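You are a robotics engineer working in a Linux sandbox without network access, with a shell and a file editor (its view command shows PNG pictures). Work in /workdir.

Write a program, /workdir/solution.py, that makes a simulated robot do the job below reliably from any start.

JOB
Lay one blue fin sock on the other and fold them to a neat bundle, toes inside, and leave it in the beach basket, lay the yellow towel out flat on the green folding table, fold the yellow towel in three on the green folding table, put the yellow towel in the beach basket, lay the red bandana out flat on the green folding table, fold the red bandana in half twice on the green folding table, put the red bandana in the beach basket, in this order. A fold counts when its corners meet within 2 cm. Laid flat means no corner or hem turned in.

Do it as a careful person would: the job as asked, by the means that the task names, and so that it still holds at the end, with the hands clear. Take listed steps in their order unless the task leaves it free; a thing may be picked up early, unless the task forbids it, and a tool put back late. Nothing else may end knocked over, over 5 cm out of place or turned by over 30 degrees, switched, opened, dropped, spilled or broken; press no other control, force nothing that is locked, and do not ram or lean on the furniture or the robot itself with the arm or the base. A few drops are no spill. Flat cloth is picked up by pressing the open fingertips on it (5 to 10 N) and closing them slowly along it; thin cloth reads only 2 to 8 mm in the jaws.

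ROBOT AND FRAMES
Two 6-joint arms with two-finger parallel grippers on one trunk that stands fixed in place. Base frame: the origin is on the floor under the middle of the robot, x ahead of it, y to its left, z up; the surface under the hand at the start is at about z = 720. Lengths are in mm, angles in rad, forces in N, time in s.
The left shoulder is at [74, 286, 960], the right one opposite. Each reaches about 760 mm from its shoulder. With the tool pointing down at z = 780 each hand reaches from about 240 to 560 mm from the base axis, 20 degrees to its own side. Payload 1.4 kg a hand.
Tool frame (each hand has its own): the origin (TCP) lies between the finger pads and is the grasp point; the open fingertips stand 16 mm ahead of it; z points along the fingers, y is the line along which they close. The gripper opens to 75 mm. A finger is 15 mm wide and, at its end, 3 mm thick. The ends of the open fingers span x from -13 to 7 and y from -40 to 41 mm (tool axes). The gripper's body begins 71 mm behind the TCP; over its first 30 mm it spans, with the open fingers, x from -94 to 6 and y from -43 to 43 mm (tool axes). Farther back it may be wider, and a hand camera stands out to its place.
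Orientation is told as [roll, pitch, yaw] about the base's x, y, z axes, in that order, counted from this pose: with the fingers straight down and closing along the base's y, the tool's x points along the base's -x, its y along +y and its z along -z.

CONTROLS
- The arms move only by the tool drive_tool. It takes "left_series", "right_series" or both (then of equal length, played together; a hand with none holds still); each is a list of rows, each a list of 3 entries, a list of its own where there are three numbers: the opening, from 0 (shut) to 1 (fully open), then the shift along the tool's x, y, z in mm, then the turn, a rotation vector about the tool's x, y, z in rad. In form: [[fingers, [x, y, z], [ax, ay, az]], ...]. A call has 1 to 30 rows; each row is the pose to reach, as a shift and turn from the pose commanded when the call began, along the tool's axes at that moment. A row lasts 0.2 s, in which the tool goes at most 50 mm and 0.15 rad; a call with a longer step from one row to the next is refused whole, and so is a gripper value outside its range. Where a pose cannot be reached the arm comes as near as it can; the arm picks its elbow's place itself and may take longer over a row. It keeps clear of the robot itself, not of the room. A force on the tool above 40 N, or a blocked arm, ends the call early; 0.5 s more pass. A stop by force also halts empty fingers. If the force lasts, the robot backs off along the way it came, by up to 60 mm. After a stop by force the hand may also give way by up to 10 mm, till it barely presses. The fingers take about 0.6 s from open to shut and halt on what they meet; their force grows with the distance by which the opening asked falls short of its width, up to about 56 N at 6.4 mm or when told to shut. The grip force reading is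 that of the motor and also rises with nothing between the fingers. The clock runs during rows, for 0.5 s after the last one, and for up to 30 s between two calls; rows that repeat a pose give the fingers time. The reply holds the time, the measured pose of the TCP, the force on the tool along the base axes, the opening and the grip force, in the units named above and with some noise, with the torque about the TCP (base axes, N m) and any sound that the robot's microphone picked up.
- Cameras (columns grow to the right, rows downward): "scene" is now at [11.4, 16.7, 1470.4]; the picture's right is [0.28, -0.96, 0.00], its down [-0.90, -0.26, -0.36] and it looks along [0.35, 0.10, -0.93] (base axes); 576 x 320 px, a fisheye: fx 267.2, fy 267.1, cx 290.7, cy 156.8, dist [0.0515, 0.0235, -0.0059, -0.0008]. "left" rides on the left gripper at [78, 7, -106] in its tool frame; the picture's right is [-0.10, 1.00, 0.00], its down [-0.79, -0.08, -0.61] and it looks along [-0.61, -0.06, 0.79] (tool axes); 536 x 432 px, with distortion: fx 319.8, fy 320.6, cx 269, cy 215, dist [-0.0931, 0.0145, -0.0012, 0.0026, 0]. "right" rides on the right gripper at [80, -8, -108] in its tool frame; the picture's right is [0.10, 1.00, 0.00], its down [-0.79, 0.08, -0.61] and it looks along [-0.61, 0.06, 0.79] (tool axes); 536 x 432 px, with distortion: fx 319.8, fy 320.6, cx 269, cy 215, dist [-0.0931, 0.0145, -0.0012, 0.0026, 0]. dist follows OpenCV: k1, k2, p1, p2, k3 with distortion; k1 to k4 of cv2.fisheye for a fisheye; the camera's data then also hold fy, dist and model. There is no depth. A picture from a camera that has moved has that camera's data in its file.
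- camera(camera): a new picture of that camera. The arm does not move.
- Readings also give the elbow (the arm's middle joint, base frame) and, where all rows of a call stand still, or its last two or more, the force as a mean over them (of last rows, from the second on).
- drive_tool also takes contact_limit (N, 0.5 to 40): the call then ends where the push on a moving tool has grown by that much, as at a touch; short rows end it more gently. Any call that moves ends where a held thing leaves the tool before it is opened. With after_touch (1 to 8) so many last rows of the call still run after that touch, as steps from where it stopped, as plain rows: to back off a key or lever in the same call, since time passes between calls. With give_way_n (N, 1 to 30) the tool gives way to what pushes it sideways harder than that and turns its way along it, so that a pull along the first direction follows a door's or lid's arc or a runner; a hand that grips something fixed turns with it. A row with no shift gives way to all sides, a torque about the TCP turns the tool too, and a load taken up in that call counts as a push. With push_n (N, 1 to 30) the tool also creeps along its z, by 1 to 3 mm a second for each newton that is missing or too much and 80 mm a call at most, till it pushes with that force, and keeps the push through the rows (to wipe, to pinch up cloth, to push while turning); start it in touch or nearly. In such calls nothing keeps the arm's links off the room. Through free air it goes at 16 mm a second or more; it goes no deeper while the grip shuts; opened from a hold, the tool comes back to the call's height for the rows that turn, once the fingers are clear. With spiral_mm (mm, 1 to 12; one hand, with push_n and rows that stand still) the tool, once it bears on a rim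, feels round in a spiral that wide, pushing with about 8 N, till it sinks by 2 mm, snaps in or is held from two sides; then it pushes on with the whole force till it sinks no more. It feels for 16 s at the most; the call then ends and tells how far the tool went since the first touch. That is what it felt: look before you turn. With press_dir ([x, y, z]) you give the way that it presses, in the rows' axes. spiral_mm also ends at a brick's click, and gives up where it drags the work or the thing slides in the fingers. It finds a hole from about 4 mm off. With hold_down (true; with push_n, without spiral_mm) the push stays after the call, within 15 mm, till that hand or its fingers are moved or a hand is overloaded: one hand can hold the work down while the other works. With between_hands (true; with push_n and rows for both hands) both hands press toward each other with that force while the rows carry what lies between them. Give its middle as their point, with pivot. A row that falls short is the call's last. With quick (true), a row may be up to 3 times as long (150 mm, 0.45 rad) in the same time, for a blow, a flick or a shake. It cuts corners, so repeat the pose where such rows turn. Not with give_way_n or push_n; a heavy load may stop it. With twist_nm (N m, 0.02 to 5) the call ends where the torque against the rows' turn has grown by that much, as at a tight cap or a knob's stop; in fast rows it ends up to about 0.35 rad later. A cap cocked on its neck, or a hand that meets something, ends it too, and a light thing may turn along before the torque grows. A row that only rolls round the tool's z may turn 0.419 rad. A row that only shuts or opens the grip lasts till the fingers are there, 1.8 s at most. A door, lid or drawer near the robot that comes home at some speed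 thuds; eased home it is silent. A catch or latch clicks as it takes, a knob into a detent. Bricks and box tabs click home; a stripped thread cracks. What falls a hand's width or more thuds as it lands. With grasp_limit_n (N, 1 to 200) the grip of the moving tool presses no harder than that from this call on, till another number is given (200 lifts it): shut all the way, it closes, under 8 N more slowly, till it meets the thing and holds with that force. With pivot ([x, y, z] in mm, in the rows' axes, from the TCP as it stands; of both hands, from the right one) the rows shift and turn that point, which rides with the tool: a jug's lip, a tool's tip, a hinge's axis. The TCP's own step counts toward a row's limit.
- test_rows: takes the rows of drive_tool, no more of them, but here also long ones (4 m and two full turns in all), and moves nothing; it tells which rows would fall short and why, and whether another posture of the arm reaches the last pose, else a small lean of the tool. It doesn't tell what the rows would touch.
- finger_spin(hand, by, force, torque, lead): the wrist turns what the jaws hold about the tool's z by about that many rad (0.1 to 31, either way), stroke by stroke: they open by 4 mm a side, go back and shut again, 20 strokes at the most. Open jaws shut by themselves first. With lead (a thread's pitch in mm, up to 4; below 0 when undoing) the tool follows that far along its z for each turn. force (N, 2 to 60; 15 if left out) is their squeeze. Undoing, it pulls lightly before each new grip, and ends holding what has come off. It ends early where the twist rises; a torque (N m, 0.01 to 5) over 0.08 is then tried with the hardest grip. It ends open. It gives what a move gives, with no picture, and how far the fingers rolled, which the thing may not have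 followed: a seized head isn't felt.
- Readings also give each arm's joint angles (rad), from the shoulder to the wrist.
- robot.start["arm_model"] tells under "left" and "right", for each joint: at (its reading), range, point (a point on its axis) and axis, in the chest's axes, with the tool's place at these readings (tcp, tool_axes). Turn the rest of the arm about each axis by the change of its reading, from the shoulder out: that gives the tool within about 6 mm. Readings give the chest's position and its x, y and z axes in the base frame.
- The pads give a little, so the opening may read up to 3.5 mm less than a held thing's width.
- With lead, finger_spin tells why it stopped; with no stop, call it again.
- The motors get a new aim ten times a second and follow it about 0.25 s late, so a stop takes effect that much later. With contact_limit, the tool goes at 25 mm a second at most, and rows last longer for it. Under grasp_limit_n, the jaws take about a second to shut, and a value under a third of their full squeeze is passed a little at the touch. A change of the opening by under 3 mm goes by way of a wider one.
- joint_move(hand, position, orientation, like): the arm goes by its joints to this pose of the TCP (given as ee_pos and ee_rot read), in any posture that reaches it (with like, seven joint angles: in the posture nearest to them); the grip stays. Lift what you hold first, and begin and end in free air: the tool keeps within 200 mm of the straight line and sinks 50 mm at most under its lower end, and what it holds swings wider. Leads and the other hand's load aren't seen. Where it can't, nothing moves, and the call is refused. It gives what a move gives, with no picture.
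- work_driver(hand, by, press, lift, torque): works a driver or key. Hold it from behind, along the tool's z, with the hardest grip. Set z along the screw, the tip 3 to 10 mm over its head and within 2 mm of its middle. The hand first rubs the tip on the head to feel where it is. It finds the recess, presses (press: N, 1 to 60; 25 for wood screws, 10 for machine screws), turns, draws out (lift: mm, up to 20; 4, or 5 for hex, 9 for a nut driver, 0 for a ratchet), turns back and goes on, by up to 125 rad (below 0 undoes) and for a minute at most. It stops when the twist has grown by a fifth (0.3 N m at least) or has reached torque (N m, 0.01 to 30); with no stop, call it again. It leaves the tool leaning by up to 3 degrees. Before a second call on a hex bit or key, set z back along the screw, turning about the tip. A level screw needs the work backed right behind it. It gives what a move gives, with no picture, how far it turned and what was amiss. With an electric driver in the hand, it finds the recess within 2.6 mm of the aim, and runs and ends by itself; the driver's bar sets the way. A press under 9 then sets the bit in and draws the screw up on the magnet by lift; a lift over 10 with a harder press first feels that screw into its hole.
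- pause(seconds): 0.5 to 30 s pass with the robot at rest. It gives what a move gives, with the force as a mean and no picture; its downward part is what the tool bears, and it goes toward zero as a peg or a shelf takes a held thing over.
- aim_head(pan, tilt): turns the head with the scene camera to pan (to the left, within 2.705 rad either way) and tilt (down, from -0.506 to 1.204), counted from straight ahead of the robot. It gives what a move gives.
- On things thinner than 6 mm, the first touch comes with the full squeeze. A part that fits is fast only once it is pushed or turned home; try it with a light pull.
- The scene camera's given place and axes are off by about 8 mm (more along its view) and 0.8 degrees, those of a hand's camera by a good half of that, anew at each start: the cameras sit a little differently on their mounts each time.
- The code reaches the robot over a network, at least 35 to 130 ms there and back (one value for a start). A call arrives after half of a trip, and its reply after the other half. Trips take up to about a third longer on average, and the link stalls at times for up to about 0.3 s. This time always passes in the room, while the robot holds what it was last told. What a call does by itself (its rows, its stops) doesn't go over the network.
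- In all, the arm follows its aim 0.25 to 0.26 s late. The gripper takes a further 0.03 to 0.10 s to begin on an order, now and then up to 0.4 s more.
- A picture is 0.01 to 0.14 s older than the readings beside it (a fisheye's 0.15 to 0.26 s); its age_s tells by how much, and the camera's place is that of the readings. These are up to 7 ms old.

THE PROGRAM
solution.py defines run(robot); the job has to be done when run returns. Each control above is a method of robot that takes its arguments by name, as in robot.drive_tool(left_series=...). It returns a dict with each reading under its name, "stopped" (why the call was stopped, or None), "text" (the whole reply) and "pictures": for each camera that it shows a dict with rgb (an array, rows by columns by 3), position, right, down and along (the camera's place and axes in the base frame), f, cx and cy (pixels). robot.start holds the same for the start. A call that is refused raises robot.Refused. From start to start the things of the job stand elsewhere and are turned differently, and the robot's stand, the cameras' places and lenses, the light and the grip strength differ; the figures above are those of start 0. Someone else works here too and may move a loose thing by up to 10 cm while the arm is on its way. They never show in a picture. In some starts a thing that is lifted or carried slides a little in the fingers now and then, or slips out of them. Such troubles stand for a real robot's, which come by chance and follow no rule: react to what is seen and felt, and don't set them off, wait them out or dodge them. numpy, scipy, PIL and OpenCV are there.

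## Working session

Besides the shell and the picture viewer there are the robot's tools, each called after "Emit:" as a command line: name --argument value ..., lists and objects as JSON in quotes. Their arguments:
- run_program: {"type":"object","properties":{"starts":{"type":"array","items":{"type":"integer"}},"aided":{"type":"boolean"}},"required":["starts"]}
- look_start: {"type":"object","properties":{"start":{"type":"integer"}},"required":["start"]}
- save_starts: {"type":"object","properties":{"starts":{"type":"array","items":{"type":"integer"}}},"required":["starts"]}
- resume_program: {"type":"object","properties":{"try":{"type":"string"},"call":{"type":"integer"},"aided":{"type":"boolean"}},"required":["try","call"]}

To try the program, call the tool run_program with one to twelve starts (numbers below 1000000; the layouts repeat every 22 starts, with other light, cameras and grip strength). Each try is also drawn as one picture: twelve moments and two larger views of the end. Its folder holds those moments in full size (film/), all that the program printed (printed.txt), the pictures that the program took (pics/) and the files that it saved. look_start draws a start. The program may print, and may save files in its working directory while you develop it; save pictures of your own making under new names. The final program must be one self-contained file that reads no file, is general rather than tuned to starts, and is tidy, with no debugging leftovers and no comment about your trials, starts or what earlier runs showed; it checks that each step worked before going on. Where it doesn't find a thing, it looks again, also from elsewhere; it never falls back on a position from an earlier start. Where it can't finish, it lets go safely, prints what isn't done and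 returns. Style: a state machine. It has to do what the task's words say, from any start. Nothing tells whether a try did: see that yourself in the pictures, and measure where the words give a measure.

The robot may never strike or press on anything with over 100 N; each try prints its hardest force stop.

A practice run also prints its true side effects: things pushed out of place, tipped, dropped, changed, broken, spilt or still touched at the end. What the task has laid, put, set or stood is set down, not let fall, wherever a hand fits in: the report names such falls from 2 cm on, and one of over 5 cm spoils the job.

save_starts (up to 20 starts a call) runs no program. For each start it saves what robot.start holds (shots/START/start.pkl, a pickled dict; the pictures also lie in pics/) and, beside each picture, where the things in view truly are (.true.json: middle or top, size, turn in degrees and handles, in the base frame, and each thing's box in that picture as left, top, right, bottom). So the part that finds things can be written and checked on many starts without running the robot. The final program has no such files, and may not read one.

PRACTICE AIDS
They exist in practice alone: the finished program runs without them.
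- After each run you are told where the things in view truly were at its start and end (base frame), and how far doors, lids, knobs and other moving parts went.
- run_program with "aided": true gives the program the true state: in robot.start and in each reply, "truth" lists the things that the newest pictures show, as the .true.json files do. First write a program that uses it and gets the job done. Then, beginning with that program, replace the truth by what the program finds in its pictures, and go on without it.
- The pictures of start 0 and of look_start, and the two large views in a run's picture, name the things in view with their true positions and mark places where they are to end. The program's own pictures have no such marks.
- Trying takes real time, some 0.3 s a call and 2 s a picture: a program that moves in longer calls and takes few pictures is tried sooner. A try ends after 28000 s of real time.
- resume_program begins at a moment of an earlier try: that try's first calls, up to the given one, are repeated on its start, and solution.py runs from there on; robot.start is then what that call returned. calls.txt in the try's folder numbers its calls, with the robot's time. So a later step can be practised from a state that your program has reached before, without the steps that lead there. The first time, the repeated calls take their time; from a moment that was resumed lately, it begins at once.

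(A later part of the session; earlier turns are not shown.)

```bash
cd /workdir && cat src/c_rig.py src/e_plan.py
```

```text
# ---------------------------------------------------------------- the robot

ROW_TIME = 0.2
HEAD_TILT = 1.1
# What shut jaws read at most when they caught nothing, and after a cloth has slipped out of them.
EMPTY, EMPTIED = 0.75, 1.45
FULL_SQUEEZE = 200.0
# Leans of the fingers, away from the arm's base and toward the robot, that may bring a pose into reach; least first.
EASINGS = sorted(itertools.product(0.02 * np.arange(-30, 60), (0.0, 0.05, 0.1, 0.2)), key=lambda lean: abs(lean[0]) + 4 * lean[1])


class Slid(Setback):
    """A move was stopped because some cloth left the fingers, though they still hold some."""


class Bumped(Setback):
    """A move was stopped because the fingers met something."""


def true_frame(hand, joints, errors):
    """The TCP and tool axes of an arm with these errors: six joint offsets (mrad), a base shift (mm)."""
    chain, axes = arm_frames(hand, joints + errors[:6] / 1000)
    return chain[4] + errors[6:], axes


class Arm:
    """What is known of one arm: its command, its readings and its calibration."""

    def __init__(self, hand, reply):
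        self.hand = hand
        self.errors = np.zeros(9)
        self.anchored, self.slipped, self.squeeze = False, False, FULL_SQUEEZE
        self.read(reply)
        self.resync()

    def read(self, reply):
        q = np.array(reply[self.hand + "_joint angles"], float)[[0, 1, 3, 4, 5, 6]]
        q[4] = math.pi / 2 - q[4]
        self.joints = q * np.where([1, 0, 0, 0, 1, 1], -SIDE[self.hand], 1.0)
        self.width = float(reply[self.hand + "_width"])
        self.force = np.array(reply[self.hand + "_force"], float)

    def frame(self):
        """The true TCP and tool axes, as far as they are known."""
        return true_frame(self.hand, self.joints, self.errors)

    def tip(self):
        tcp, axes = self.frame()
        return tcp + axes @ TCP_TO_TIP

    def holds(self):
        return self.pose[GAP] < 1 and self.width > (EMPTIED if self.slipped else EMPTY)

    def resync(self, gap=None):
        """Takes the measured pose for the commanded one."""
        chain, axes = arm_frames(self.hand, self.joints)
        self.sent = chain[4], axes
        self.pose = np.array([*self.tip(), *tool_angles(self.frame()[1]), self.width if gap is None else gap])
        self.pose[YAW] = self.joints[0] + wrap(self.pose[YAW] - self.joints[0])

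    def joints_for(self, pose):
        return solve_arm(self.hand, pose - np.r_[self.errors[6:], np.zeros(4)])[0] - self.errors[:6] / 1000

    def command_for(self, pose):
        """The TCP and tool axes to command so that the hand truly takes this pose."""
        chain, axes = arm_frames(self.hand, self.joints_for(pose))
        return chain[4], axes

    def leaned_into_reach(self, pose):
        """The pose, turned and tilted as little as is needed to keep the arm off its limits."""
        pose, twist = altered(pose), self.joints_for(pose)[5]
        pose[YAW] += twist - np.clip(twist, -2.0, 2.0)
        for change, back in EASINGS:
            trial = leaned(self.hand, pose, change)
            trial[TILT:GAP] += back * direction(math.pi - pose[YAW])
            q = self.joints_for(trial)
            if q[2] > ELBOW_CRANK + 0.4 and abs(q[3]) < 1.5 and plate_gap(self.hand, q) > 8:
                return trial
        raise Setback(f"the {self.hand} arm cannot reach {np.round(pose[:3])}")

    def row_for(self, pose):
        (origin, start), (tcp, axes) = self.sent, self.command_for(pose)
        return [float(np.clip(pose[GAP], 0.0, JAW) / JAW), (start.T @ (tcp - origin)).tolist(),
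                Rotation.from_matrix(start.T @ axes).as_rotvec().tolist()]


def hand_view(view, hand, joints, errors, mount):
    """A hand camera's view, put where an arm with these errors really holds it."""
    (read, read_axes), (true, true_axes) = arm_frames(hand, joints), true_frame(hand, joints, errors)
    view = view.remounted(mount)
    turn = true_axes @ read_axes.T
    view.origin, view.axes = true + turn @ (view.origin - read[4]), turn @ view.axes
    return view


class Rig:
    """Moves the arms by poses of the base frame and takes calibrated pictures."""

    def __init__(self, robot):
        self.robot = robot
        self.arms = {hand: Arm(hand, robot.start) for hand in HANDS}
        self.mounts = {name: np.zeros(6) for name in ("scene",) + HANDS}
        self.table_colours = {name: np.array([90.0, 132.0, 112.0]) for name in self.mounts}
        self.pan, self.clashes, self.at_rest, self.time = None, 0, False, 0.0

    def pose(self, hand):
        return self.arms[hand].pose.copy()

    def read(self, reply):
        for arm in self.arms.values():
            arm.read(reply)
        self.at_rest, self.time = False, reply["time"]
        return reply

    def rest(self):
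        """Lets the robot come to rest, since a picture taken straight after a move still shows it on its way."""
        if not self.at_rest:
            self.read(self.robot.pause(seconds=0.5))
            self.at_rest = True

    def move(self, paths, speed=210.0, turn_rate=0.6, quick=False):
        """Takes the hands through their lists of poses together, starting and stopping gently."""
        if any(path is None or any(pose is None for pose in path) for path in paths.values()):
            raise Setback("a part of the way is out of reach")
        paths = {hand: np.atleast_2d(np.array(path, float)) for hand, path in paths.items()}
        legs = max(len(path) for path in paths.values())
        paths = {hand: np.vstack([self.pose(hand), path] + [path[-1]] * (legs - len(path)))
                 for hand, path in paths.items()}
        steps = np.array([np.diff(path, axis=0) for path in paths.values()])
        spans = np.maximum.reduce([np.linalg.norm(steps[..., :3], axis=-1) / speed,
                                   np.linalg.norm(steps[..., YAW:GAP], axis=-1) / turn_rate,
                                   abs(steps[..., GAP]) / min(speed, 110.0)]).max(0)
        clock = np.r_[0, np.cumsum(np.maximum(spans, 1e-3))]
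        count = math.ceil(clock[-1] / ROW_TIME)
        limit = 3.0 if quick else 1.0
        while True:
            pace = np.r_[0.5, np.ones(count - 1), 0.5] if count > 1 else np.ones(1)
            times = clock[-1] * np.cumsum(pace) / pace.sum()
            poses = {hand: [self.arms[hand].leaned_into_reach(np.array([np.interp(t, clock, c) for c in path.T]))
                            for t in times] for hand, path in paths.items()}
            excess = max(max(self.step_sizes(hand, poses[hand])) for hand in poses) / limit
            if excess < 1:
                break
            if count > 150:
                raise Setback("the way is not smooth enough to follow")
            count = math.ceil(count * min(excess, 1.5))
        for part in np.array_split(np.arange(len(times)), math.ceil(len(times) / 30)):
            try:
                self.play({hand: [poses[hand][i] for i in part] for hand in poses}, quick=quick)
            except Slid:
                lags = sum(dist(np.array(poses[hand])[part, :3], self.pose(hand)[:3]) for hand in poses)
                rest = {hand: poses[hand][part[lags.argmin()]:] for hand in poses}
                return self.move(rest, speed, turn_rate, quick)

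    def sweep(self, paths):
        """Takes the hands swiftly through their poses, one to a row wherever a row goes so far."""
        steps = np.max([self.step_sizes(hand, path) for hand, path in paths.items()], axis=0)
        marks = np.concatenate([i + np.linspace(0, 1, math.ceil(step / 2.95) + 1)[1:] for i, step in enumerate(steps)])
        note("sweep", steps, level=2)  # dbg
        self.play({hand: list(np.transpose([np.interp(marks, range(len(path) + 1), column)
                                            for column in np.vstack([self.pose(hand), path]).T]))
                   for hand, path in paths.items()}, quick=True)

    def step_sizes(self, hand, poses):
        """The steps to and between these poses, as shares of what one row may take."""
        arm = self.arms[hand]
        frames = [arm.sent] + [arm.command_for(pose) for pose in poses]
        return [max(dist(a[0], b[0]) / 49.0, np.linalg.norm(cv2.Rodrigues(a[1].T @ b[1])[0]) / 0.14)
                for a, b in zip(frames, frames[1:])]

    def play(self, poses, quick=False, squeeze=FULL_SQUEEZE):
        rows = {hand + "_series": [self.arms[hand].row_for(pose) for pose in poses[hand]] for hand in poses}
        options = {"quick": True} if quick else {}
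        if any(self.arms[hand].squeeze != squeeze for hand in poses):
            options["grasp_limit_n"] = squeeze
        try:
            reply = self.read(self.robot.drive_tool(**rows, **options))
        except self.robot.Refused as refusal:
            raise Setback(f"a move was refused: {refusal}") from None
        trouble = reply["stopped"] or ("out of reach" if "out of reach" in reply["text"] else None)
        for hand, path in poses.items():
            arm = self.arms[hand]
            arm.pose, arm.sent, arm.squeeze = path[-1], arm.command_for(path[-1]), squeeze
            if trouble:
                arm.resync(path[-1][GAP])
                arm.anchored = False
                arm.slipped |= "left the tool" in trouble and f"{hand} hand" in trouble
            arm.slipped &= path[-1][GAP] < 1
            note("   ", hand[0], np.round(path[-1], 2), "off", np.round(arm.tip() - path[-1][:3]), "F", arm.force, "w", arm.width, level=2)  # dbg
        self.clashes += "the other arm" in reply["text"]
        if trouble and "left the tool" in trouble and all(self.arms[hand].holds() for hand in poses):
            raise Slid("the cloth slid in the fingers")
        arrived = all(dist(self.arms[hand].tip(), path[-1][:3]) < 28 for hand, path in poses.items())
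        if trouble and not (arrived and ("blocked" in trouble or "out of reach" in trouble)):
            raise (Bumped if "force on the tool" in trouble else Setback)(f"a move fell short: {trouble}")

    def anchor(self, hand):
        """Commands the present pose outright, since rows only ever count from the last command."""
        arm = self.arms[hand]
        if not arm.anchored:
            tcp, axes = arm.sent
            angles = Rotation.from_matrix(axes @ FINGERS_DOWN).as_euler("xyz")
            try:
                self.read(self.robot.joint_move(hand=hand, position=tcp.tolist(), orientation=angles.tolist()))
                arm.anchored = True
            except self.robot.Refused:
                arm.resync(arm.pose[GAP])
            note("anchor", hand, arm.anchored, arm.tip() - arm.pose[:3])  # dbg

    def snapshot(self, camera):
        """A picture with the camera's place as the robot tells it."""
        self.rest()
        view = View(self.robot.camera(camera=camera)["pictures"][camera])
        self.table_colours[camera] = view.balance(self.table_colours[camera])
        return view

    def look_from_head(self, pan=0.0):
        if pan != self.pan:
            self.read(self.robot.aim_head(pan=pan, tilt=HEAD_TILT))
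            self.pan = pan
        view = self.snapshot("scene").remounted(self.mounts["scene"])
        layer = np.zeros(view.hidden.shape, np.uint8)
        for hand, arm in self.arms.items():
            balls = arm_balls(hand, arm.joints + arm.errors[:6] / 1000) + np.r_[arm.errors[6:], 0]
            balls[:2, 3] += arm.width / 2
            for ball, (u, v) in zip(balls, view.pixels(balls[:, :3])):
                radius = 1.15 * view.focal[0] * min(ball[3], 46) / dist(ball[:3], view.origin)
                cv2.circle(layer, (int(u), int(v)), int(radius), 1, -1)
        front = np.linspace([PLATE_FRONT + 4, -412, 895], [PLATE_FRONT + 4, 412, 895], 12)
        plate = view.pixels(np.vstack([front, front[::-1] - [200, 0, 0]]))
        cv2.fillPoly(layer, [plate[plate[:, 0] > -1e3].astype(np.int32)], 1)
        view.hidden = layer > 0
        return view

    def look_from_hand(self, hand):
        arm = self.arms[hand]
        view = hand_view(self.snapshot(hand), hand, arm.joints, arm.errors, self.mounts[hand])
        view.hidden = gripper_mask(view, *arm.frame(), arm.width)
        return view


def gripper_mask(view, tcp, axes, width):
    """The pixels of a hand camera's picture that show its own gripper."""
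    layer = np.zeros(view.hidden.shape, np.uint8)
    finger = np.array([[9, -2, 18], [9, 6, 18], [-14, -2, 16], [-14, 12, 8], [-75, -2, -70],
                       [-75, 42, -70], [-12, 42, -70], [-12, -2, -70]], float)
    solids = [(finger + [0, width / 2, 0]) * [1, side, 1] for side in (-1, 1)]
    solids.append(np.array(list(itertools.product((-96, 6), (-56, 56), (-62, -75))), float))
    for solid in solids:
        corners = view.pixels(tcp + solid @ axes.T)
        cv2.fillConvexPoly(layer, cv2.convexHull(corners[corners[:, 0] > -1e3].astype(np.int32)), 1)
    plain = np.any([coloured(view.image, name) for name in ("green", "blue", "yellow", "red")], axis=0)
    plain = grown(shrunk(plain | (view.image.min(-1) > 0.95), 2), 2)
    return grown((grown(layer, 14) & ~plain) | shrunk(layer, 35), 2)
# ---------------------------------------------------------------- planning grips

PINCH_TILT = 0.62
ARMS_APART = 14.0
HOVER = 60.0


def seen_outlines(patches):
    return np.vstack([np.zeros((0, 2))] + [patch.outline[patch.real] for patch in patches])


class Spot:
    """A place to pinch: one finger comes down so deep inside the cloth's outline, the other a gap further out."""

    YAWS = 24
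    SQUEEZE = FULL_SQUEEZE
    # The grips that came to nothing since the last one that worked.
    balked = []

    def __init__(self, point, inward, depth, slack=0.55, pointed=False, gap=None):
        self.point, self.inward, self.depth = np.array(point, float), unit(inward), depth
        self.slack, self.pointed = slack, pointed
        self.gap = gap or depth + 12.0

    def shifted(self, by):
        spot = copy.copy(self)
        spot.point = self.point + by
        return spot

    def carried(self, pivot, goal, turn):
        """This spot once the cloth's point at the pivot has come to the goal, and the cloth has turned."""
        spot = copy.copy(self)
        spot.point, spot.inward = goal + turned(self.point - pivot, turn), turned(self.inward, turn)
        return spot

    def sighted(self, patches):
        """Where this spot lies on outlines seen anew; None if it is not there."""
        seen = [corner.point for patch in patches for corner in patch.corners()
                if self.pointed and corner.inward @ self.inward > 0.7 and dist(corner.point, self.point) < 30]
        seen = seen or [point for patch in patches for point in patch.outline[patch.real] if dist(point, self.point) < 35]
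        return min(seen, key=lambda point: dist(point, self.point), default=None)

    def closing(self, pose):
        """The way from the outer to the inner finger of a hand in this pose."""
        across = perp(direction(pose[YAW]))
        return across * np.sign(across @ self.inward)

    def pose(self, like, deeper=0.0, dip=0.0):
        """The pinch's pose for a hand that is turned like this one, rolled by dip onto its outer finger."""
        gap, closing = min(JAW, self.gap + deeper), self.closing(like)
        pose = altered(like, self.point + (self.depth + deeper) * self.inward - gap / 2 * closing, gap=gap)
        pose[ROLL] += dip * (closing @ perp(direction(pose[YAW])))
        return pose

    def options(self, hand, tilts=(0.0,)):
        """The poses with which this hand can pinch here, each with its awkwardness, handiest first."""
        if dist(self.point, ARM_BASE[hand]) > 670:
            return []
        bearing, found = outward(hand, self.point), []
        for angle in np.linspace(0, 2 * math.pi, self.YAWS, endpoint=False):
            off = abs(wrap(angle, math.pi))
            twist = wrap(heading(perp(self.inward)) + angle - bearing)
            if off > self.slack or abs(twist) > MAX_TWIST:
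                continue
            upright = self.pose([0, 0, TABLE_Z, bearing + twist, 0, 0, 0])
            for tilt in tilts:
                pose = stance(hand, upright[:2], 0, upright[YAW], tilt, upright[GAP], PINCH_TILT)
                if pose is not None and within_reach(hand, altered(pose, height=HOVER), 6.0):
                    failures = sum(grip.resembles(hand, pose) for grip in self.balked)
                    found.append((off**2 + 0.1 * abs(twist) + 0.5 * abs(pose[TILT]) + 0.5 * failures, pose))
        return sorted(found, key=lambda option: option[0])


class HemCorner(Spot):
    """The place where two straight sides of a flat cloth meet, whatever the shape of its very tip."""

    YAWS = 36

    def __init__(self, point, sides, depth, gap=None):
        super().__init__(point, sides[0] + sides[1], depth, slack=0.55, gap=gap)
        self.sides = sides

    def sighted(self, patches):
        ring = seen_outlines(patches) - self.point
        shifts = []
        for along, inward in (self.sides, self.sides[::-1]):
            beside = ring[(abs(ring @ along - 60) < 40) & (abs(ring @ inward) < np.minimum(30, ring @ along - 5))]
            if len(beside) >= 6:
                shifts.append(np.median(beside @ inward) * inward)
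        return self.point + sum(shifts) if shifts else None


class Flank(Spot):
    """A place on a flat cloth's side, to be pinched with both fingers on the cloth, closing along that side."""

    INSET = 22.0
    # The ridge is raised gently, so that the cloth is not forced over a fingertip.
    SQUEEZE = 14.0

    def __init__(self, point, along, across):
        super().__init__(point, along, 0.0, gap=50.0)
        self.across = across

    def pose(self, like, deeper=0.0, dip=0.0):
        return altered(like, self.point + self.INSET * self.across, gap=self.gap + deeper)

    def sighted(self, patches):
        ring = seen_outlines(patches) - self.point
        beside = ring[(abs(ring @ self.inward) < 50) & (abs(ring @ self.across) < 30)]
        return self.point + np.median(beside @ self.across) * self.across if len(beside) >= 6 else None


class Bulk(Spot):
    """A place well inside a cloth, to be gripped with both fingers on it."""

    def __init__(self, point, across, slack, gap=JAW):
        super().__init__(point, across, gap / 2, slack, gap=gap)

    def pose(self, like, deeper=0.0, dip=0.0):
        return altered(like, self.point, gap=min(JAW, self.gap + deeper))

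    def sighted(self, patches):
        return self.point if any(dist(patch.cells(), self.point).min() < 10 for patch in patches) else None


class Grip:
    """How a hand is to pinch a spot, and by how much it is to turn before it lets go again."""

    def __init__(self, hand, spot, pose, cost, turn=0.0):
        self.hand, self.spot, self.pose, self.cost, self.turn = hand, spot, pose, cost, turn
        self.balls = np.array([pose_balls(hand, altered(pose, height=height)) for height in (0, HOVER)])

    def resembles(self, hand, pose):
        return hand == self.hand and dist(pose[:2], self.pose[:2]) < 35 and abs(pose[YAW] - self.pose[YAW]) < 0.15


def one_hand_grip(spot, hands=HANDS):
    """The handiest way to pinch a spot; None if it is out of reach."""
    grips = [Grip(hand, spot, pose, cost + dist(pose[:2], ARM_BASE[hand]) / 1000)
             for hand in hands for cost, pose in spot.options(hand)]
    return min(grips, key=lambda grip: grip.cost, default=None)


def two_hand_grips(first, second, finish):
    """The ways to pinch two spots at once, handiest first, each as {hand: Grip}.

    finish(left spot, right spot) tells where each hand is to let go and by how much it turns till then.
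    """
    ranked = []
    for spots in ((first, second), (second, first)):
        sides = []
        for hand, spot, (end, turn) in zip(HANDS, spots, finish(*spots)):
            sides.append([Grip(hand, spot, pose, cost + 0.1 * abs(turn) + max(0.0, dist(end, ARM_BASE[hand]) - 520) / 200
                               + max(0.0, abs(pose[YAW] + turn - outward(hand, end)) - MAX_TWIST), turn)
                          for cost, pose in spot.options(hand, (0.0, 0.4)) if pose[TILT] > -0.05])
        if sides:
            ranked += itertools.product(*sides)
    for left, right in sorted(ranked, key=lambda pair: pair[0].cost + pair[1].cost):
        if balls_gap(left.balls, right.balls).min() > ARMS_APART:
            yield {"left": left, "right": right}


def carrying_options(hand, wishes):
    """The poses in which a hand can meet its wish (xy, height, yaw, lean), with their awkwardness."""
    xy, height, yaw, lean = wishes[hand]
    inward, onward = unit(wishes[OTHER[hand]][0] - xy), direction(outward(hand, xy))
    leans = (lean, lean + 0.35 * inward, lean + 0.45 * onward, lean + 0.9 * onward, lean + 0.5 * (inward + onward))
    poses = [poise(hand, xy, height, yaw + twist, trial) for twist in (0.0, -0.4, 0.4, -0.9, 0.9) for trial in leans]
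    return [pose for pose in poses if pose is not None]


def passable(before, after):
    """Whether the arms keep clear of each other from one pair of poses to the next."""
    return all(arms_gap({hand: before[hand] + share * (after[hand] - before[hand]) for hand in HANDS}) > ARMS_APART - 5
               for share in (1.0, 0.5, 0.25, 0.75))


def clear_path(steps, start):
    """The paths {hand: poses} on which both hands follow a list of wishes {hand: (xy, height, yaw, lean)}."""
    pairs = [start] + [{hand: poise(hand, *wishes[hand]) for hand in HANDS} for wishes in steps]
    if any(pose is None for pair in pairs for pose in pair.values()):
        raise Setback("a part of the way is out of reach")
    if not all(map(passable, pairs, pairs[1:])):
        pairs = dodging_path(steps, start)
    return {hand: [pair[hand] for pair in pairs[1:]] for hand in HANDS}


def dodging_path(steps, start, beam=6):
    """Pairs of poses that meet the wishes' places, the hands turning and leaning out of each other's way."""
    def strain(pose, yaw, lean):
        return (pose[YAW] - yaw)**2 + dist(lean_of(pose), lean)**2

    trails = [(0.0, [start])]
    for wishes in steps:
        options = [carrying_options(hand, wishes) for hand in HANDS]
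        left, right = (np.array([pose_balls(hand, pose) for pose in poses]) for hand, poses in zip(HANDS, options))
        gaps = balls_gap(left[:, None], right[None])
        costs = np.array([cost + np.add.outer(*([strain(pose, *wishes[hand][2:])
                                                 + strain(pose, trail[-1][hand][YAW], lean_of(trail[-1][hand]))
                                                 for pose in poses] for hand, poses in zip(HANDS, options)))
                          for cost, trail in trails]) + np.clip(40 - gaps, 0, None) / 40
        longer = {}
        for t, i, j in zip(*np.unravel_index(np.argsort(costs, axis=None), costs.shape)):
            pair = {"left": options[0][i], "right": options[1][j]}
            if len(longer) < beam and gaps[i, j] > ARMS_APART and (i, j) not in longer and passable(trails[t][1][-1], pair):
                longer[i, j] = costs[t, i, j], trails[t][1] + [pair]
        if not longer:
            raise Setback("the two hands cannot go this way together")
        trails = list(longer.values())
    return trails[0][1]


def swing_path(hand, start, goal, clearance, lead):
    """Poses from start to goal: up, round the arm's base and down; lead tells how far the swing runs ahead of the reach."""
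    high, over = (altered(pose, rise=max(0.0, TABLE_Z + clearance - pose[Z])) for pose in (start, goal))
    first, last = (np.array([dist(pose[:2], ARM_BASE[hand]), outward(hand, pose), pose[Z],
                             wrap(pose[YAW] - outward(hand, pose)), *pose[TILT:]]) for pose in (high, over))
    midway = (first + last) / 2 + lead * (last - first) * [-0.5, 0.5, 0, 0, -0.5, -0.5, 0]
    marks = np.vstack([np.linspace(first, midway, 7), np.linspace(midway, last, 7)[1:]])
    poses = [np.array([*(ARM_BASE[hand] + radius * direction(bearing)), z, bearing + twist, *rest])
             for radius, bearing, z, twist, *rest in marks]
    eased = [poise(hand, pose[:2], pose[Z] - TABLE_Z, pose[YAW], lean_of(pose), 6.0) for pose in poses]
    return [start] + [pose if ease is None else altered(ease, gap=pose[GAP]) for pose, ease in zip(poses, eased)] + [goal]


def plan_travel(starts, goals, clearance):
    """The moves, each as {hand: poses}, that take the hands to their goals together or in turn."""
    moving = [hand for hand in HANDS if abs(goals[hand] - starts[hand]).max() > 1e-3]
    best = (math.inf, [])
    for height in (clearance, 80.0):
        options = [[swing_path(hand, starts[hand], goals[hand], height, lead) for lead in (0, 1, -1)]
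                   if hand in moving else [[starts[hand]]] for hand in HANDS]
        options = [[(path, np.array([pose_balls(hand, pose) for pose in path])) for path in paths]
                   for hand, paths in zip(HANDS, options)]
        for order in ([HANDS], [["left"], ["right"]], [["right"], ["left"]]):
            for (left_path, left), (right_path, right) in itertools.product(*options):
                if len(order) == 1:
                    gaps = balls_gap(left, right)
                else:
                    left_first = order[0] == ["left"]
                    gaps = np.r_[balls_gap(left, right[left_first - 1]), balls_gap(left[-left_first], right)]
                risk = (np.clip(ARMS_APART + 15 - gaps, 0, None)**2).sum() + 300 * (height < clearance)
                if risk < best[0]:
                    paths = {"left": left_path[1:], "right": right_path[1:]}
                    best = risk, [{hand: paths[hand] for hand in group if hand in moving} for group in order]
        if best[0] < 300:
            break
    return [paths for paths in best[1] if paths]
```

```bash
cd /workdir && cat src/a_geometry.py src/j_socks.py
```

```text
import copy
import functools
import itertools
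import math

import cv2
import numpy as np
from scipy import ndimage
from scipy.spatial import cKDTree
from scipy.spatial.transform import Rotation
from debug import note, show, nearest, lowest, V, shots, true_state, true_local, own  # dbg

TABLE_Z = 720.0
SHOULDER_Z = 960.0
JAW = 75.0
HANDS = ("left", "right")
SIDE = {"left": 1.0, "right": -1.0}
OTHER = {"left": "right", "right": "left"}
ARM_BASE = {hand: np.array([60.0, 300.0 * SIDE[hand]]) for hand in HANDS}
UPPER_ARM, FOREARM, WRIST_LINK, ELBOW_CRANK = 264.0, 252.3, 74.0, 0.2403
WRIST_TO_TCP = np.array([44.1, 0.0, 166.4])
TCP_TO_TIP = np.array([4.0, 0.0, 16.0])
FINGERS_DOWN = np.diag([-1.0, 1.0, -1.0])
UP = np.array([0.0, 0.0, 1.0])
PLATE_FRONT = 152.0
MAX_TWIST = 1.85
JOINT_STIFFNESS = np.array([68e3, 68e3, 68e3, 16e3, 16e3, 16e3])

# A pose is an array: the fingertips' place, the tool's yaw, tilt and roll, and the jaws' gap.
X, Y, Z, YAW, TILT, ROLL, GAP = range(7)


# What a state tells: its step is seen to be done, it has acted and must look again, or an earlier step has come undone.
DONE, AGAIN, UNDONE = range(3)


class Setback(Exception):
    """A step did not work out; the state machine looks again and carries on from what it sees."""


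# ---------------------------------------------------------------- geometry

def unit(v):
    v = np.asarray(v, float)
    return v / np.maximum(np.linalg.norm(v, axis=-1, keepdims=True), 1e-9)


def dist(a, b):
    return np.linalg.norm(np.asarray(a, float) - np.asarray(b, float), axis=-1)


def heading(v):
    return math.atan2(v[1], v[0])


def direction(angle):
    return np.array([math.cos(angle), math.sin(angle)])


def perp(v):
    v = np.asarray(v, float)
    return np.stack([-v[..., 1], v[..., 0]], -1)


def turned(v, angle):
    return np.asarray(v, float) * math.cos(angle) + perp(v) * math.sin(angle)


def wrap(angle, period=2 * math.pi):
    return (angle + period / 2) % period - period / 2


def off_line(points, start, end):
    """How far points lie from the stretch between start and end."""
    share = np.clip((points - start) @ (end - start) / dist(start, end)**2, 0, 1)
    return dist(points, start + share[..., None] * (end - start))


def spin(rotvec):
    return cv2.Rodrigues(np.asarray(rotvec, float))[0]


# ---------------------------------------------------------------- arm model

def tool_axes(pose):
    """Axes of a tool whose fingers lean by the pose's tilt toward its yaw, and by its roll to the left of that."""
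    return spin(pose[YAW] * UP) @ spin([pose[ROLL], -pose[TILT], 0.0]) @ FINGERS_DOWN


def tool_angles(axes):
    """The yaw, tilt and roll that give these axes."""
    lean = unit(axes[:2, 2]) * math.acos(np.clip(-axes[2, 2], -1, 1))
    yaw = heading((spin([*perp(lean), 0.0]) @ axes @ FINGERS_DOWN)[:, 0])
    return (yaw, *turned(lean, -yaw))


def solve_arm(hand, pose):
    """Joint angles (signed as on the right arm) for a pose, and the reach to spare in mm."""
    axes = tool_axes(pose)
    x, y, z = axes.T
    wrist = pose[:3] - axes @ (WRIST_TO_TCP + TCP_TO_TIP)
    q1 = heading(wrist[:2] - ARM_BASE[hand])
    out = np.array([math.cos(q1), math.sin(q1), 0.0])
    pitch = math.atan2(z @ out, z[2]) % (2 * math.pi)
    q5 = math.asin(max(-1.0, min(1.0, z[1] * out[0] - z[0] * out[1])))
    hinge = out * math.cos(pitch) - UP * math.sin(pitch)
    q6 = math.atan2(-(hinge @ y), hinge @ x)
    r = math.hypot(*(wrist[:2] - ARM_BASE[hand])) - 20.0 - WRIST_LINK * math.sin(pitch)
    h = wrist[2] - SHOULDER_Z - WRIST_LINK * math.cos(pitch)
    span = math.hypot(r, h)
    cosine = (span**2 - UPPER_ARM**2 - FOREARM**2) / (2 * UPPER_ARM * FOREARM)
    bend = math.acos(max(-1.0, min(1.0, cosine)))
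    q2 = math.atan2(r, h) - math.atan2(FOREARM * math.sin(bend), UPPER_ARM + FOREARM * math.cos(bend))
    q3 = bend + ELBOW_CRANK
    return np.array([q1, q2, q3, pitch - q2 - q3, q5, q6]), UPPER_ARM + FOREARM - span


def arm_frames(hand, q):
    """The chain shoulder, elbow, wrist pitch joint, wrist, TCP, and the tool's axes."""
    out = np.array([math.cos(q[0]), math.sin(q[0]), 0.0])
    across = np.array([-out[1], out[0], 0.0])

    def link(angle):
        return out * math.sin(angle) + UP * math.cos(angle)

    pitch = q[1] + q[2] + q[3]
    shoulder = np.array([*ARM_BASE[hand], SHOULDER_Z]) + 20.0 * out
    elbow = shoulder + UPPER_ARM * link(q[1])
    knuckle = elbow + FOREARM * link(q[1] + q[2] - ELBOW_CRANK)
    wrist = knuckle + WRIST_LINK * link(pitch)
    hinge = link(pitch + math.pi / 2)
    z = link(pitch) * math.cos(q[4]) + across * math.sin(q[4])
    side = across * math.cos(q[4]) - link(pitch) * math.sin(q[4])
    x = hinge * math.cos(q[5]) + side * math.sin(q[5])
    y = side * math.cos(q[5]) - hinge * math.sin(q[5])
    axes = np.array([x, y, z]).T
    return np.array([shoulder, elbow, knuckle, wrist, wrist + axes @ WRIST_TO_TCP]), axes


# Balls (x, y, z, radius) in the tool frame that cover the fingers, the gripper and its camera.
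TOOL_BALLS = np.array([[-8, 0, -20, 14], [-25, 0, -50, 28], [-82, 36, -88, 32], [-82, -36, -88, 32], [-20, 38, -80, 29],
                       [-20, -38, -80, 29], [-44, 0, -130, 34], [25, 0, -115, 14], [85, 0, -112, 26]], float)
PLATE_MARGINS = np.array([8, 8, 8, 8, 8, 8, 8, 18, 0, 0])


def arm_balls(hand, q):
    """Balls (x, y, z, radius) that cover the arm; those of the tool come first."""
    chain, axes = arm_frames(hand, q)
    tool = np.column_stack([chain[4] + TOOL_BALLS[:, :3] @ axes.T, TOOL_BALLS[:, 3]])
    links = np.vstack([chain[3], np.linspace(chain[2], chain[1], 7), np.linspace(chain[1], chain[0], 7)[1:]])
    return np.vstack([tool, np.column_stack([links, [54, 74] + [66] * 5 + [72] * 7])])


def plate_gap(hand, q):
    """How far the hand and wrist keep from the plate that carries the arms."""
    balls = arm_balls(hand, q)[1:len(TOOL_BALLS) + 2]
    plate = np.clip(balls[:, :3], [-100, -410, 0], [PLATE_FRONT, 410, 895])
    return (dist(balls[:, :3], plate) - np.minimum(balls[:, 3], 46) - PLATE_MARGINS).min()


def within_reach(hand, pose, spare=12.0):
    """Whether the arm takes this pose clear of its joint stops, its own plate and the table."""
    q, left_over = solve_arm(hand, pose)
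    if left_over < spare or not (abs(q[0]) < 2.3 and -1.2 < q[1] < 1.95 and q[2] < 2.92
                                 and abs(q[3]) < 1.42 and abs(q[4]) < 1.3 and abs(q[5]) < 1.95):
        return False
    balls = arm_balls(hand, q)[2:len(TOOL_BALLS)]
    margin = 13 + np.clip((dist(pose[:2], ARM_BASE[hand]) - 480) / 3, 0, 25)
    return bool(plate_gap(hand, q) > margin and (balls[:, 2] - balls[:, 3] > TABLE_Z + 8).all())


def balls_gap(a, b):
    """The least distance between two sets of balls, or between each two of two rows of such sets."""
    a, b = a[..., :, None, :], b[..., None, :, :]
    return (dist(a[..., :3], b[..., :3]) - a[..., 3] - b[..., 3]).min((-1, -2))


def pose_balls(hand, pose):
    return arm_balls(hand, solve_arm(hand, pose)[0])


def arms_gap(poses):
    """The distance between the two arms at these poses."""
    return balls_gap(*(pose_balls(hand, poses[hand]) for hand in HANDS))


def outward(hand, xy):
    """The heading from the arm's base to a point."""
    return heading(np.asarray(xy[:2], float) - ARM_BASE[hand])


def stance(hand, xy, height, yaw=None, tilt=0.0, gap=0.0, max_tilt=2.1, min_tilt=-0.4, spare=16.0):
    """The pose at this height over the table that leans most nearly by tilt; None if there is none."""
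    yaw = outward(hand, xy) if yaw is None else yaw
    leans = tilt + 0.1 * np.array(sorted(range(-12, 22), key=abs))
    for lean in leans[(leans <= max(max_tilt, tilt)) & (leans >= min(min_tilt, tilt))]:
        pose = np.array([xy[0], xy[1], TABLE_Z + height, yaw, lean, 0.0, gap])
        if within_reach(hand, pose, spare):
            return pose
    return None


def leaned(hand, pose, lean):
    """The pose with the fingers leaning further away from the arm's base."""
    pose = np.array(pose, float)
    pose[TILT:GAP] += lean * direction(outward(hand, pose) - pose[YAW])
    return pose


LEANS = 0.08 * np.array(sorted(range(-6, 28), key=abs))


def poise(hand, xy, height, yaw=None, lean=(0.0, 0.0), spare=16.0):
    """A pose for carrying, as near to this yaw and lean (base axes) as the arm allows; None if there is none."""
    bearing = outward(hand, xy)
    twist = 0.0 if yaw is None else np.clip(yaw - bearing, -MAX_TWIST, MAX_TWIST)
    for yaw in bearing + np.linspace(twist, 0.0, 1 + int(abs(twist) / 0.2)):
        pose = np.array([xy[0], xy[1], TABLE_Z + height, yaw, *turned(lean, -yaw), 0.0])
        for more in LEANS:
            if within_reach(hand, leaned(hand, pose, more), spare):
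                return leaned(hand, pose, more)
    return None


def pressing(hand, pose, force):
    """The pose to command so that the soft joints press the fingertips straight down where they stand in this one."""
    def tip_frame(q):
        chain, axes = arm_frames(hand, q)
        return chain[4] + axes @ TCP_TO_TIP, axes

    q = solve_arm(hand, pose)[0]
    levers = np.array([tip_frame(q + 1e-4 * step)[0][2] - tip_frame(q)[0][2] for step in np.eye(6)]) / 1e-4
    tip, axes = tip_frame(q - force * levers / JOINT_STIFFNESS)
    yaw, tilt, roll = tool_angles(axes)
    return np.array([*tip, pose[YAW] + wrap(yaw - pose[YAW]), tilt, roll, pose[GAP]])


def lean_of(pose):
    return turned(pose[TILT:GAP], pose[YAW])


def altered(pose, xy=None, height=None, gap=None, rise=0.0):
    pose = np.array(pose, float)
    if xy is not None:
        pose[:2] = xy
    if height is not None:
        pose[Z] = TABLE_Z + height
    if gap is not None:
        pose[GAP] = gap
    pose[Z] += rise
    return pose
# ---------------------------------------------------------------- socks: handling

# The ways of a hand that carries a sock's end, and that folds it over: share of the stroke, and height.
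FOLD_ARC = ((0.12, 30), (0.35, 55), (0.6, 55), (0.85, 28), (1.0, 8))
CARRY_ARC = ((0.0, 0.4), (0.25, 1.0), (0.8, 1.0), (1.0, 0.5), (1.0, 0.0))
# Where the socks go: so far ahead of the basket's middle, and aside from it.
NOOK = (128.0, -66.0)


def end_among(cells, like):
    """The tip of the strip of cloth that covers these cells about where that spot lies."""
    close = cells[dist(cells, like.point) < dist(cells, like.point).min() + 70]
    tip = close[close @ like.inward < (close @ like.inward).min() + 35].mean(0)
    inward = unit(unit(cells[dist(cells, tip) < 90].mean(0) - tip) + like.inward)
    return Spot(tip + ((close - tip) @ inward).min() * inward, inward, like.depth, like.slack)


class SockHandler(Handler):
    """Pairs and folds the socks and puts them away."""

    def __init__(self, bench):
        super().__init__(bench, SOCKS)
        self.lower = None

    def lone_sock(self, mask):
        """One whole sock out of the mask, parted from the other where they merely touch."""
        chart = self.chart
        for waist in np.array([1, 12, 22, 30]) / chart.step:
            patches = [Patch(chart, grown(core, 1.2 * waist) & mask) for core in pieces(shrunk(mask, waist), 2000 / chart.step**2)]
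            single = [patch for patch in patches if Sock.shown_by(patch)]
            if single:
                return Sock(max(single, key=lambda patch: patch.real.mean()))
        raise Setback("no sock lies flat by itself")

    def look(self):
        """Finds the sock that is to lie below, and tells those ends of the other that do not lie on it yet."""
        patches = self.find()
        chart, mask = self.chart, np.any([patch.mask for patch in patches], axis=0)
        self.lower = self.lower or self.lone_sock(mask)
        upper, self.lower = sorted(self.lower.pair(chart, mask), key=lambda sock: sock.centre @ (self.lower.foot + self.lower.leg))
        beside = shrunk(mask & ~chart.polygon(self.lower.outline), 11 / chart.step)
        cells, astray = chart.grid[grown(beside, 11 / chart.step)], {}
        for index, end in enumerate(upper.ends()):
            if (dist(cells, end.point) < 75).sum() * chart.step**2 > 1000:
                astray[index] = end_among(cells, end)
        show("socks", chart, [upper.outline, self.lower.outline], [[s.point for s in astray.values()], [s.point + 40 * s.inward for s in astray.values()]], "blue")  # dbg
        note("SOCKS", [round(p.area) for p in patches], dist(upper.toe, self.lower.toe), dist(upper.cuff, self.lower.cuff), list(astray))  # dbg
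        return astray

    def awkwardness(self, shift):
        """How hard it is to get at both ends of the lower sock once it is shifted so."""
        spots = [spot.shifted(shift) for spot in self.lower.ends()]
        grips = [one_hand_grip(spot) if spot.point[0] > self.bench.near + 20 else None for spot in spots]
        return sum(100.0 if grip is None else grip.cost + max(0.0, 260 - grip.spot.point[0]) / 100
                   for grip in grips) + 0.6 * shift.any()

    def draw_back(self, end, run=55.0):
        """Slides the sock lengthwise under one hand's fingertips, so that this end of it comes into reach."""
        inner = self.chart.grid[self.chart.depth(self.chart.mask(self.fabric.colour)) > 25]
        start = inner[dist(inner, end.point + 170 * end.inward).argmin()]
        for hand in sorted(HANDS, key=lambda hand: dist(start, ARM_BASE[hand])):
            yaw = outward(hand, start) + wrap(heading(perp(end.inward)) - outward(hand, start), math.pi)
            path = [poise(hand, start + gone * end.inward, self.fabric.thickness, yaw) for gone in np.linspace(0, run, 4)]
            if all(map(upright, path)):
                note("drawback", hand, start, end.inward)  # dbg
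                self.bench.slide({hand: [altered(pose, gap=30) for pose in path]}, 2 * self.fabric.thickness)
                self.lower = self.lower.moved(self.lower.centre + 0.8 * run * end.inward)
                return
        raise Setback("the socks lie out of reach")

    def carry_end(self, spot, goal, height):
        """Takes a sock by the end at this spot, so high over the table, to lie as the goal does."""
        turn, plans = wrap(heading(goal.inward) - heading(spot.inward)), []
        for hand in HANDS:
            for cost, pose in spot.options(hand):
                start, end = spot.point + spot.depth * spot.inward, goal.point + (spot.depth - 6) * goal.inward
                path = [poise(hand, start + share * (end - start) + 0.35 * up**2 * (height - 15) * goal.inward, 14 + up * height,
                              pose[YAW] + share * turn, lean_of(pose)) for share, up in CARRY_ARC]
                if all(step is not None for step in path):
                    strain = max(abs(path[-1][YAW] - pose[YAW] - turn), dist(lean_of(path[-1]), 0))
                    plans.append((Grip(hand, spot, pose, cost + strain), path))
        if not plans:
            self.draw_back(goal if one_hand_grip(spot) else spot)
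            return
        grip, path = min(plans, key=lambda plan: plan[0].cost)
        self.take({grip.hand: grip}, 1.0)
        self.rig.move({grip.hand: path}, speed=130)
        self.check_held([grip.hand])
        self.bench.smooth_out({grip.hand: -goal.inward}, sweep=25)

    def stack(self):
        """Draws the lower sock into reach if need be, else lays the other's cuff on its cuff, else toe on toe."""
        astray = self.look()
        if not astray:
            return DONE
        cuff = self.lower.ends()[1]
        shift = min((run * unit(cuff.point - self.lower.centre) for run in range(0, 240, 30)), key=self.awkwardness)
        if shift.any() and len(astray) == 2:
            self.carry_end(cuff, cuff.shifted(shift), 0.0)
        else:
            self.carry_end(astray[max(astray)], self.lower.ends()[max(astray)], 120.0)
        return AGAIN

    def turn_over(self, spot, target, level):
        """Folds the end at this spot over, so that its tip comes to lie at the target, on cloth this high."""
        way = unit(target - spot.point)
        turn = 2 * wrap(heading(way) - heading(spot.inward))
        onward = turned(spot.inward, turn)
        grip = one_hand_grip(spot)
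        if grip is None:
            self.draw_back(spot)
            return
        hand = grip.hand
        self.take({hand: grip}, 0.7, dip=0.07)
        pose = self.rig.pose(hand)
        stroke = target - (spot.depth - 10) * onward - pose[:2]
        self.rig.move({hand: [poise(hand, pose[:2] + share * stroke, level + rise, pose[YAW] + share * turn,
                                    (1 - share) * lean_of(pose)) for share, rise in FOLD_ARC]}, speed=110)
        self.check_held([hand])
        self.bench.smooth_out({hand: onward}, sweep=20)
        shots(self.rig, [hand])  # dbg

    def fold(self, index):
        """Folds one more toe (index 0) or cuff (1) over the pair's middle third, if one still sticks out."""
        patch, end = self.find()[0], self.lower.ends()[index]
        share, level = ((0.64, 16.0), (0.33, 22.0))[index]
        target, cells = self.lower.point(share), patch.cells()
        out = cells[dist(cells, end.point) < dist(cells, target) - 100]
        show("sockfold", self.chart, [self.lower.outline], [[target], out[::40]], "blue"); note("SOCKFOLD", index, patch.area, len(out) * 4, Rect.around(patch.outline).size.round(), true_local("blue", patch.centre, self.lower.leg))  # dbg
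        if len(out) * self.chart.step**2 < 1200:
            return DONE
        self.turn_over(end_among(out, end), target, level)
        return AGAIN

    def stow(self):
        """Grips the bundle and sets it down in the basket."""
        bench, rig, hand = self.bench, self.rig, self.bench.basket_hand
        patch, axis = self.find()[0], unit(self.lower.point(0.67) - self.lower.point(0.33))
        grip = one_hand_grip(Bulk(patch.centre, axis, 0.8), [hand])
        if grip is None:
            raise Setback("the socks lie out of reach")
        self.take({hand: grip}, pad=8.0)
        held = rig.pose(hand)
        rig.move({hand: [poise(hand, place, 170, held[YAW]) for place in (held[:2], bench.by_basket(*NOOK))]}, speed=150)
        bench.track_basket()
        place, offset = bench.by_basket(*NOOK), held[:2] - patch.centre
        rig.move({hand: [bench.over_rim(hand, poise(hand, place + share * offset, height, held[YAW]))
                         for share, height in ((-1.0, 130), (0.0, 70), (1.0, 18))]}, speed=110)
        self.check_held([hand])
        bench.release([hand], gap=45)
        return DONE

    def check_stowed(self):
        bench = self.bench
        patches = bench.look_into_basket(self.fabric.colour, NOOK[0] / 2)
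        if patches: show("insock", patches[0].chart, [bench.basket.corners(), patches[0].outline], [], "blue"); note("IN", patches[0].area, Rect.around(patches[0].outline).size.round(), true_local("blue", bench.basket.centre, bench.basket.axes[0]))  # dbg
        return DONE if patches and (bench.basket.inside(patches[0].cells()) > -15).mean() > 0.8 else UNDONE
```

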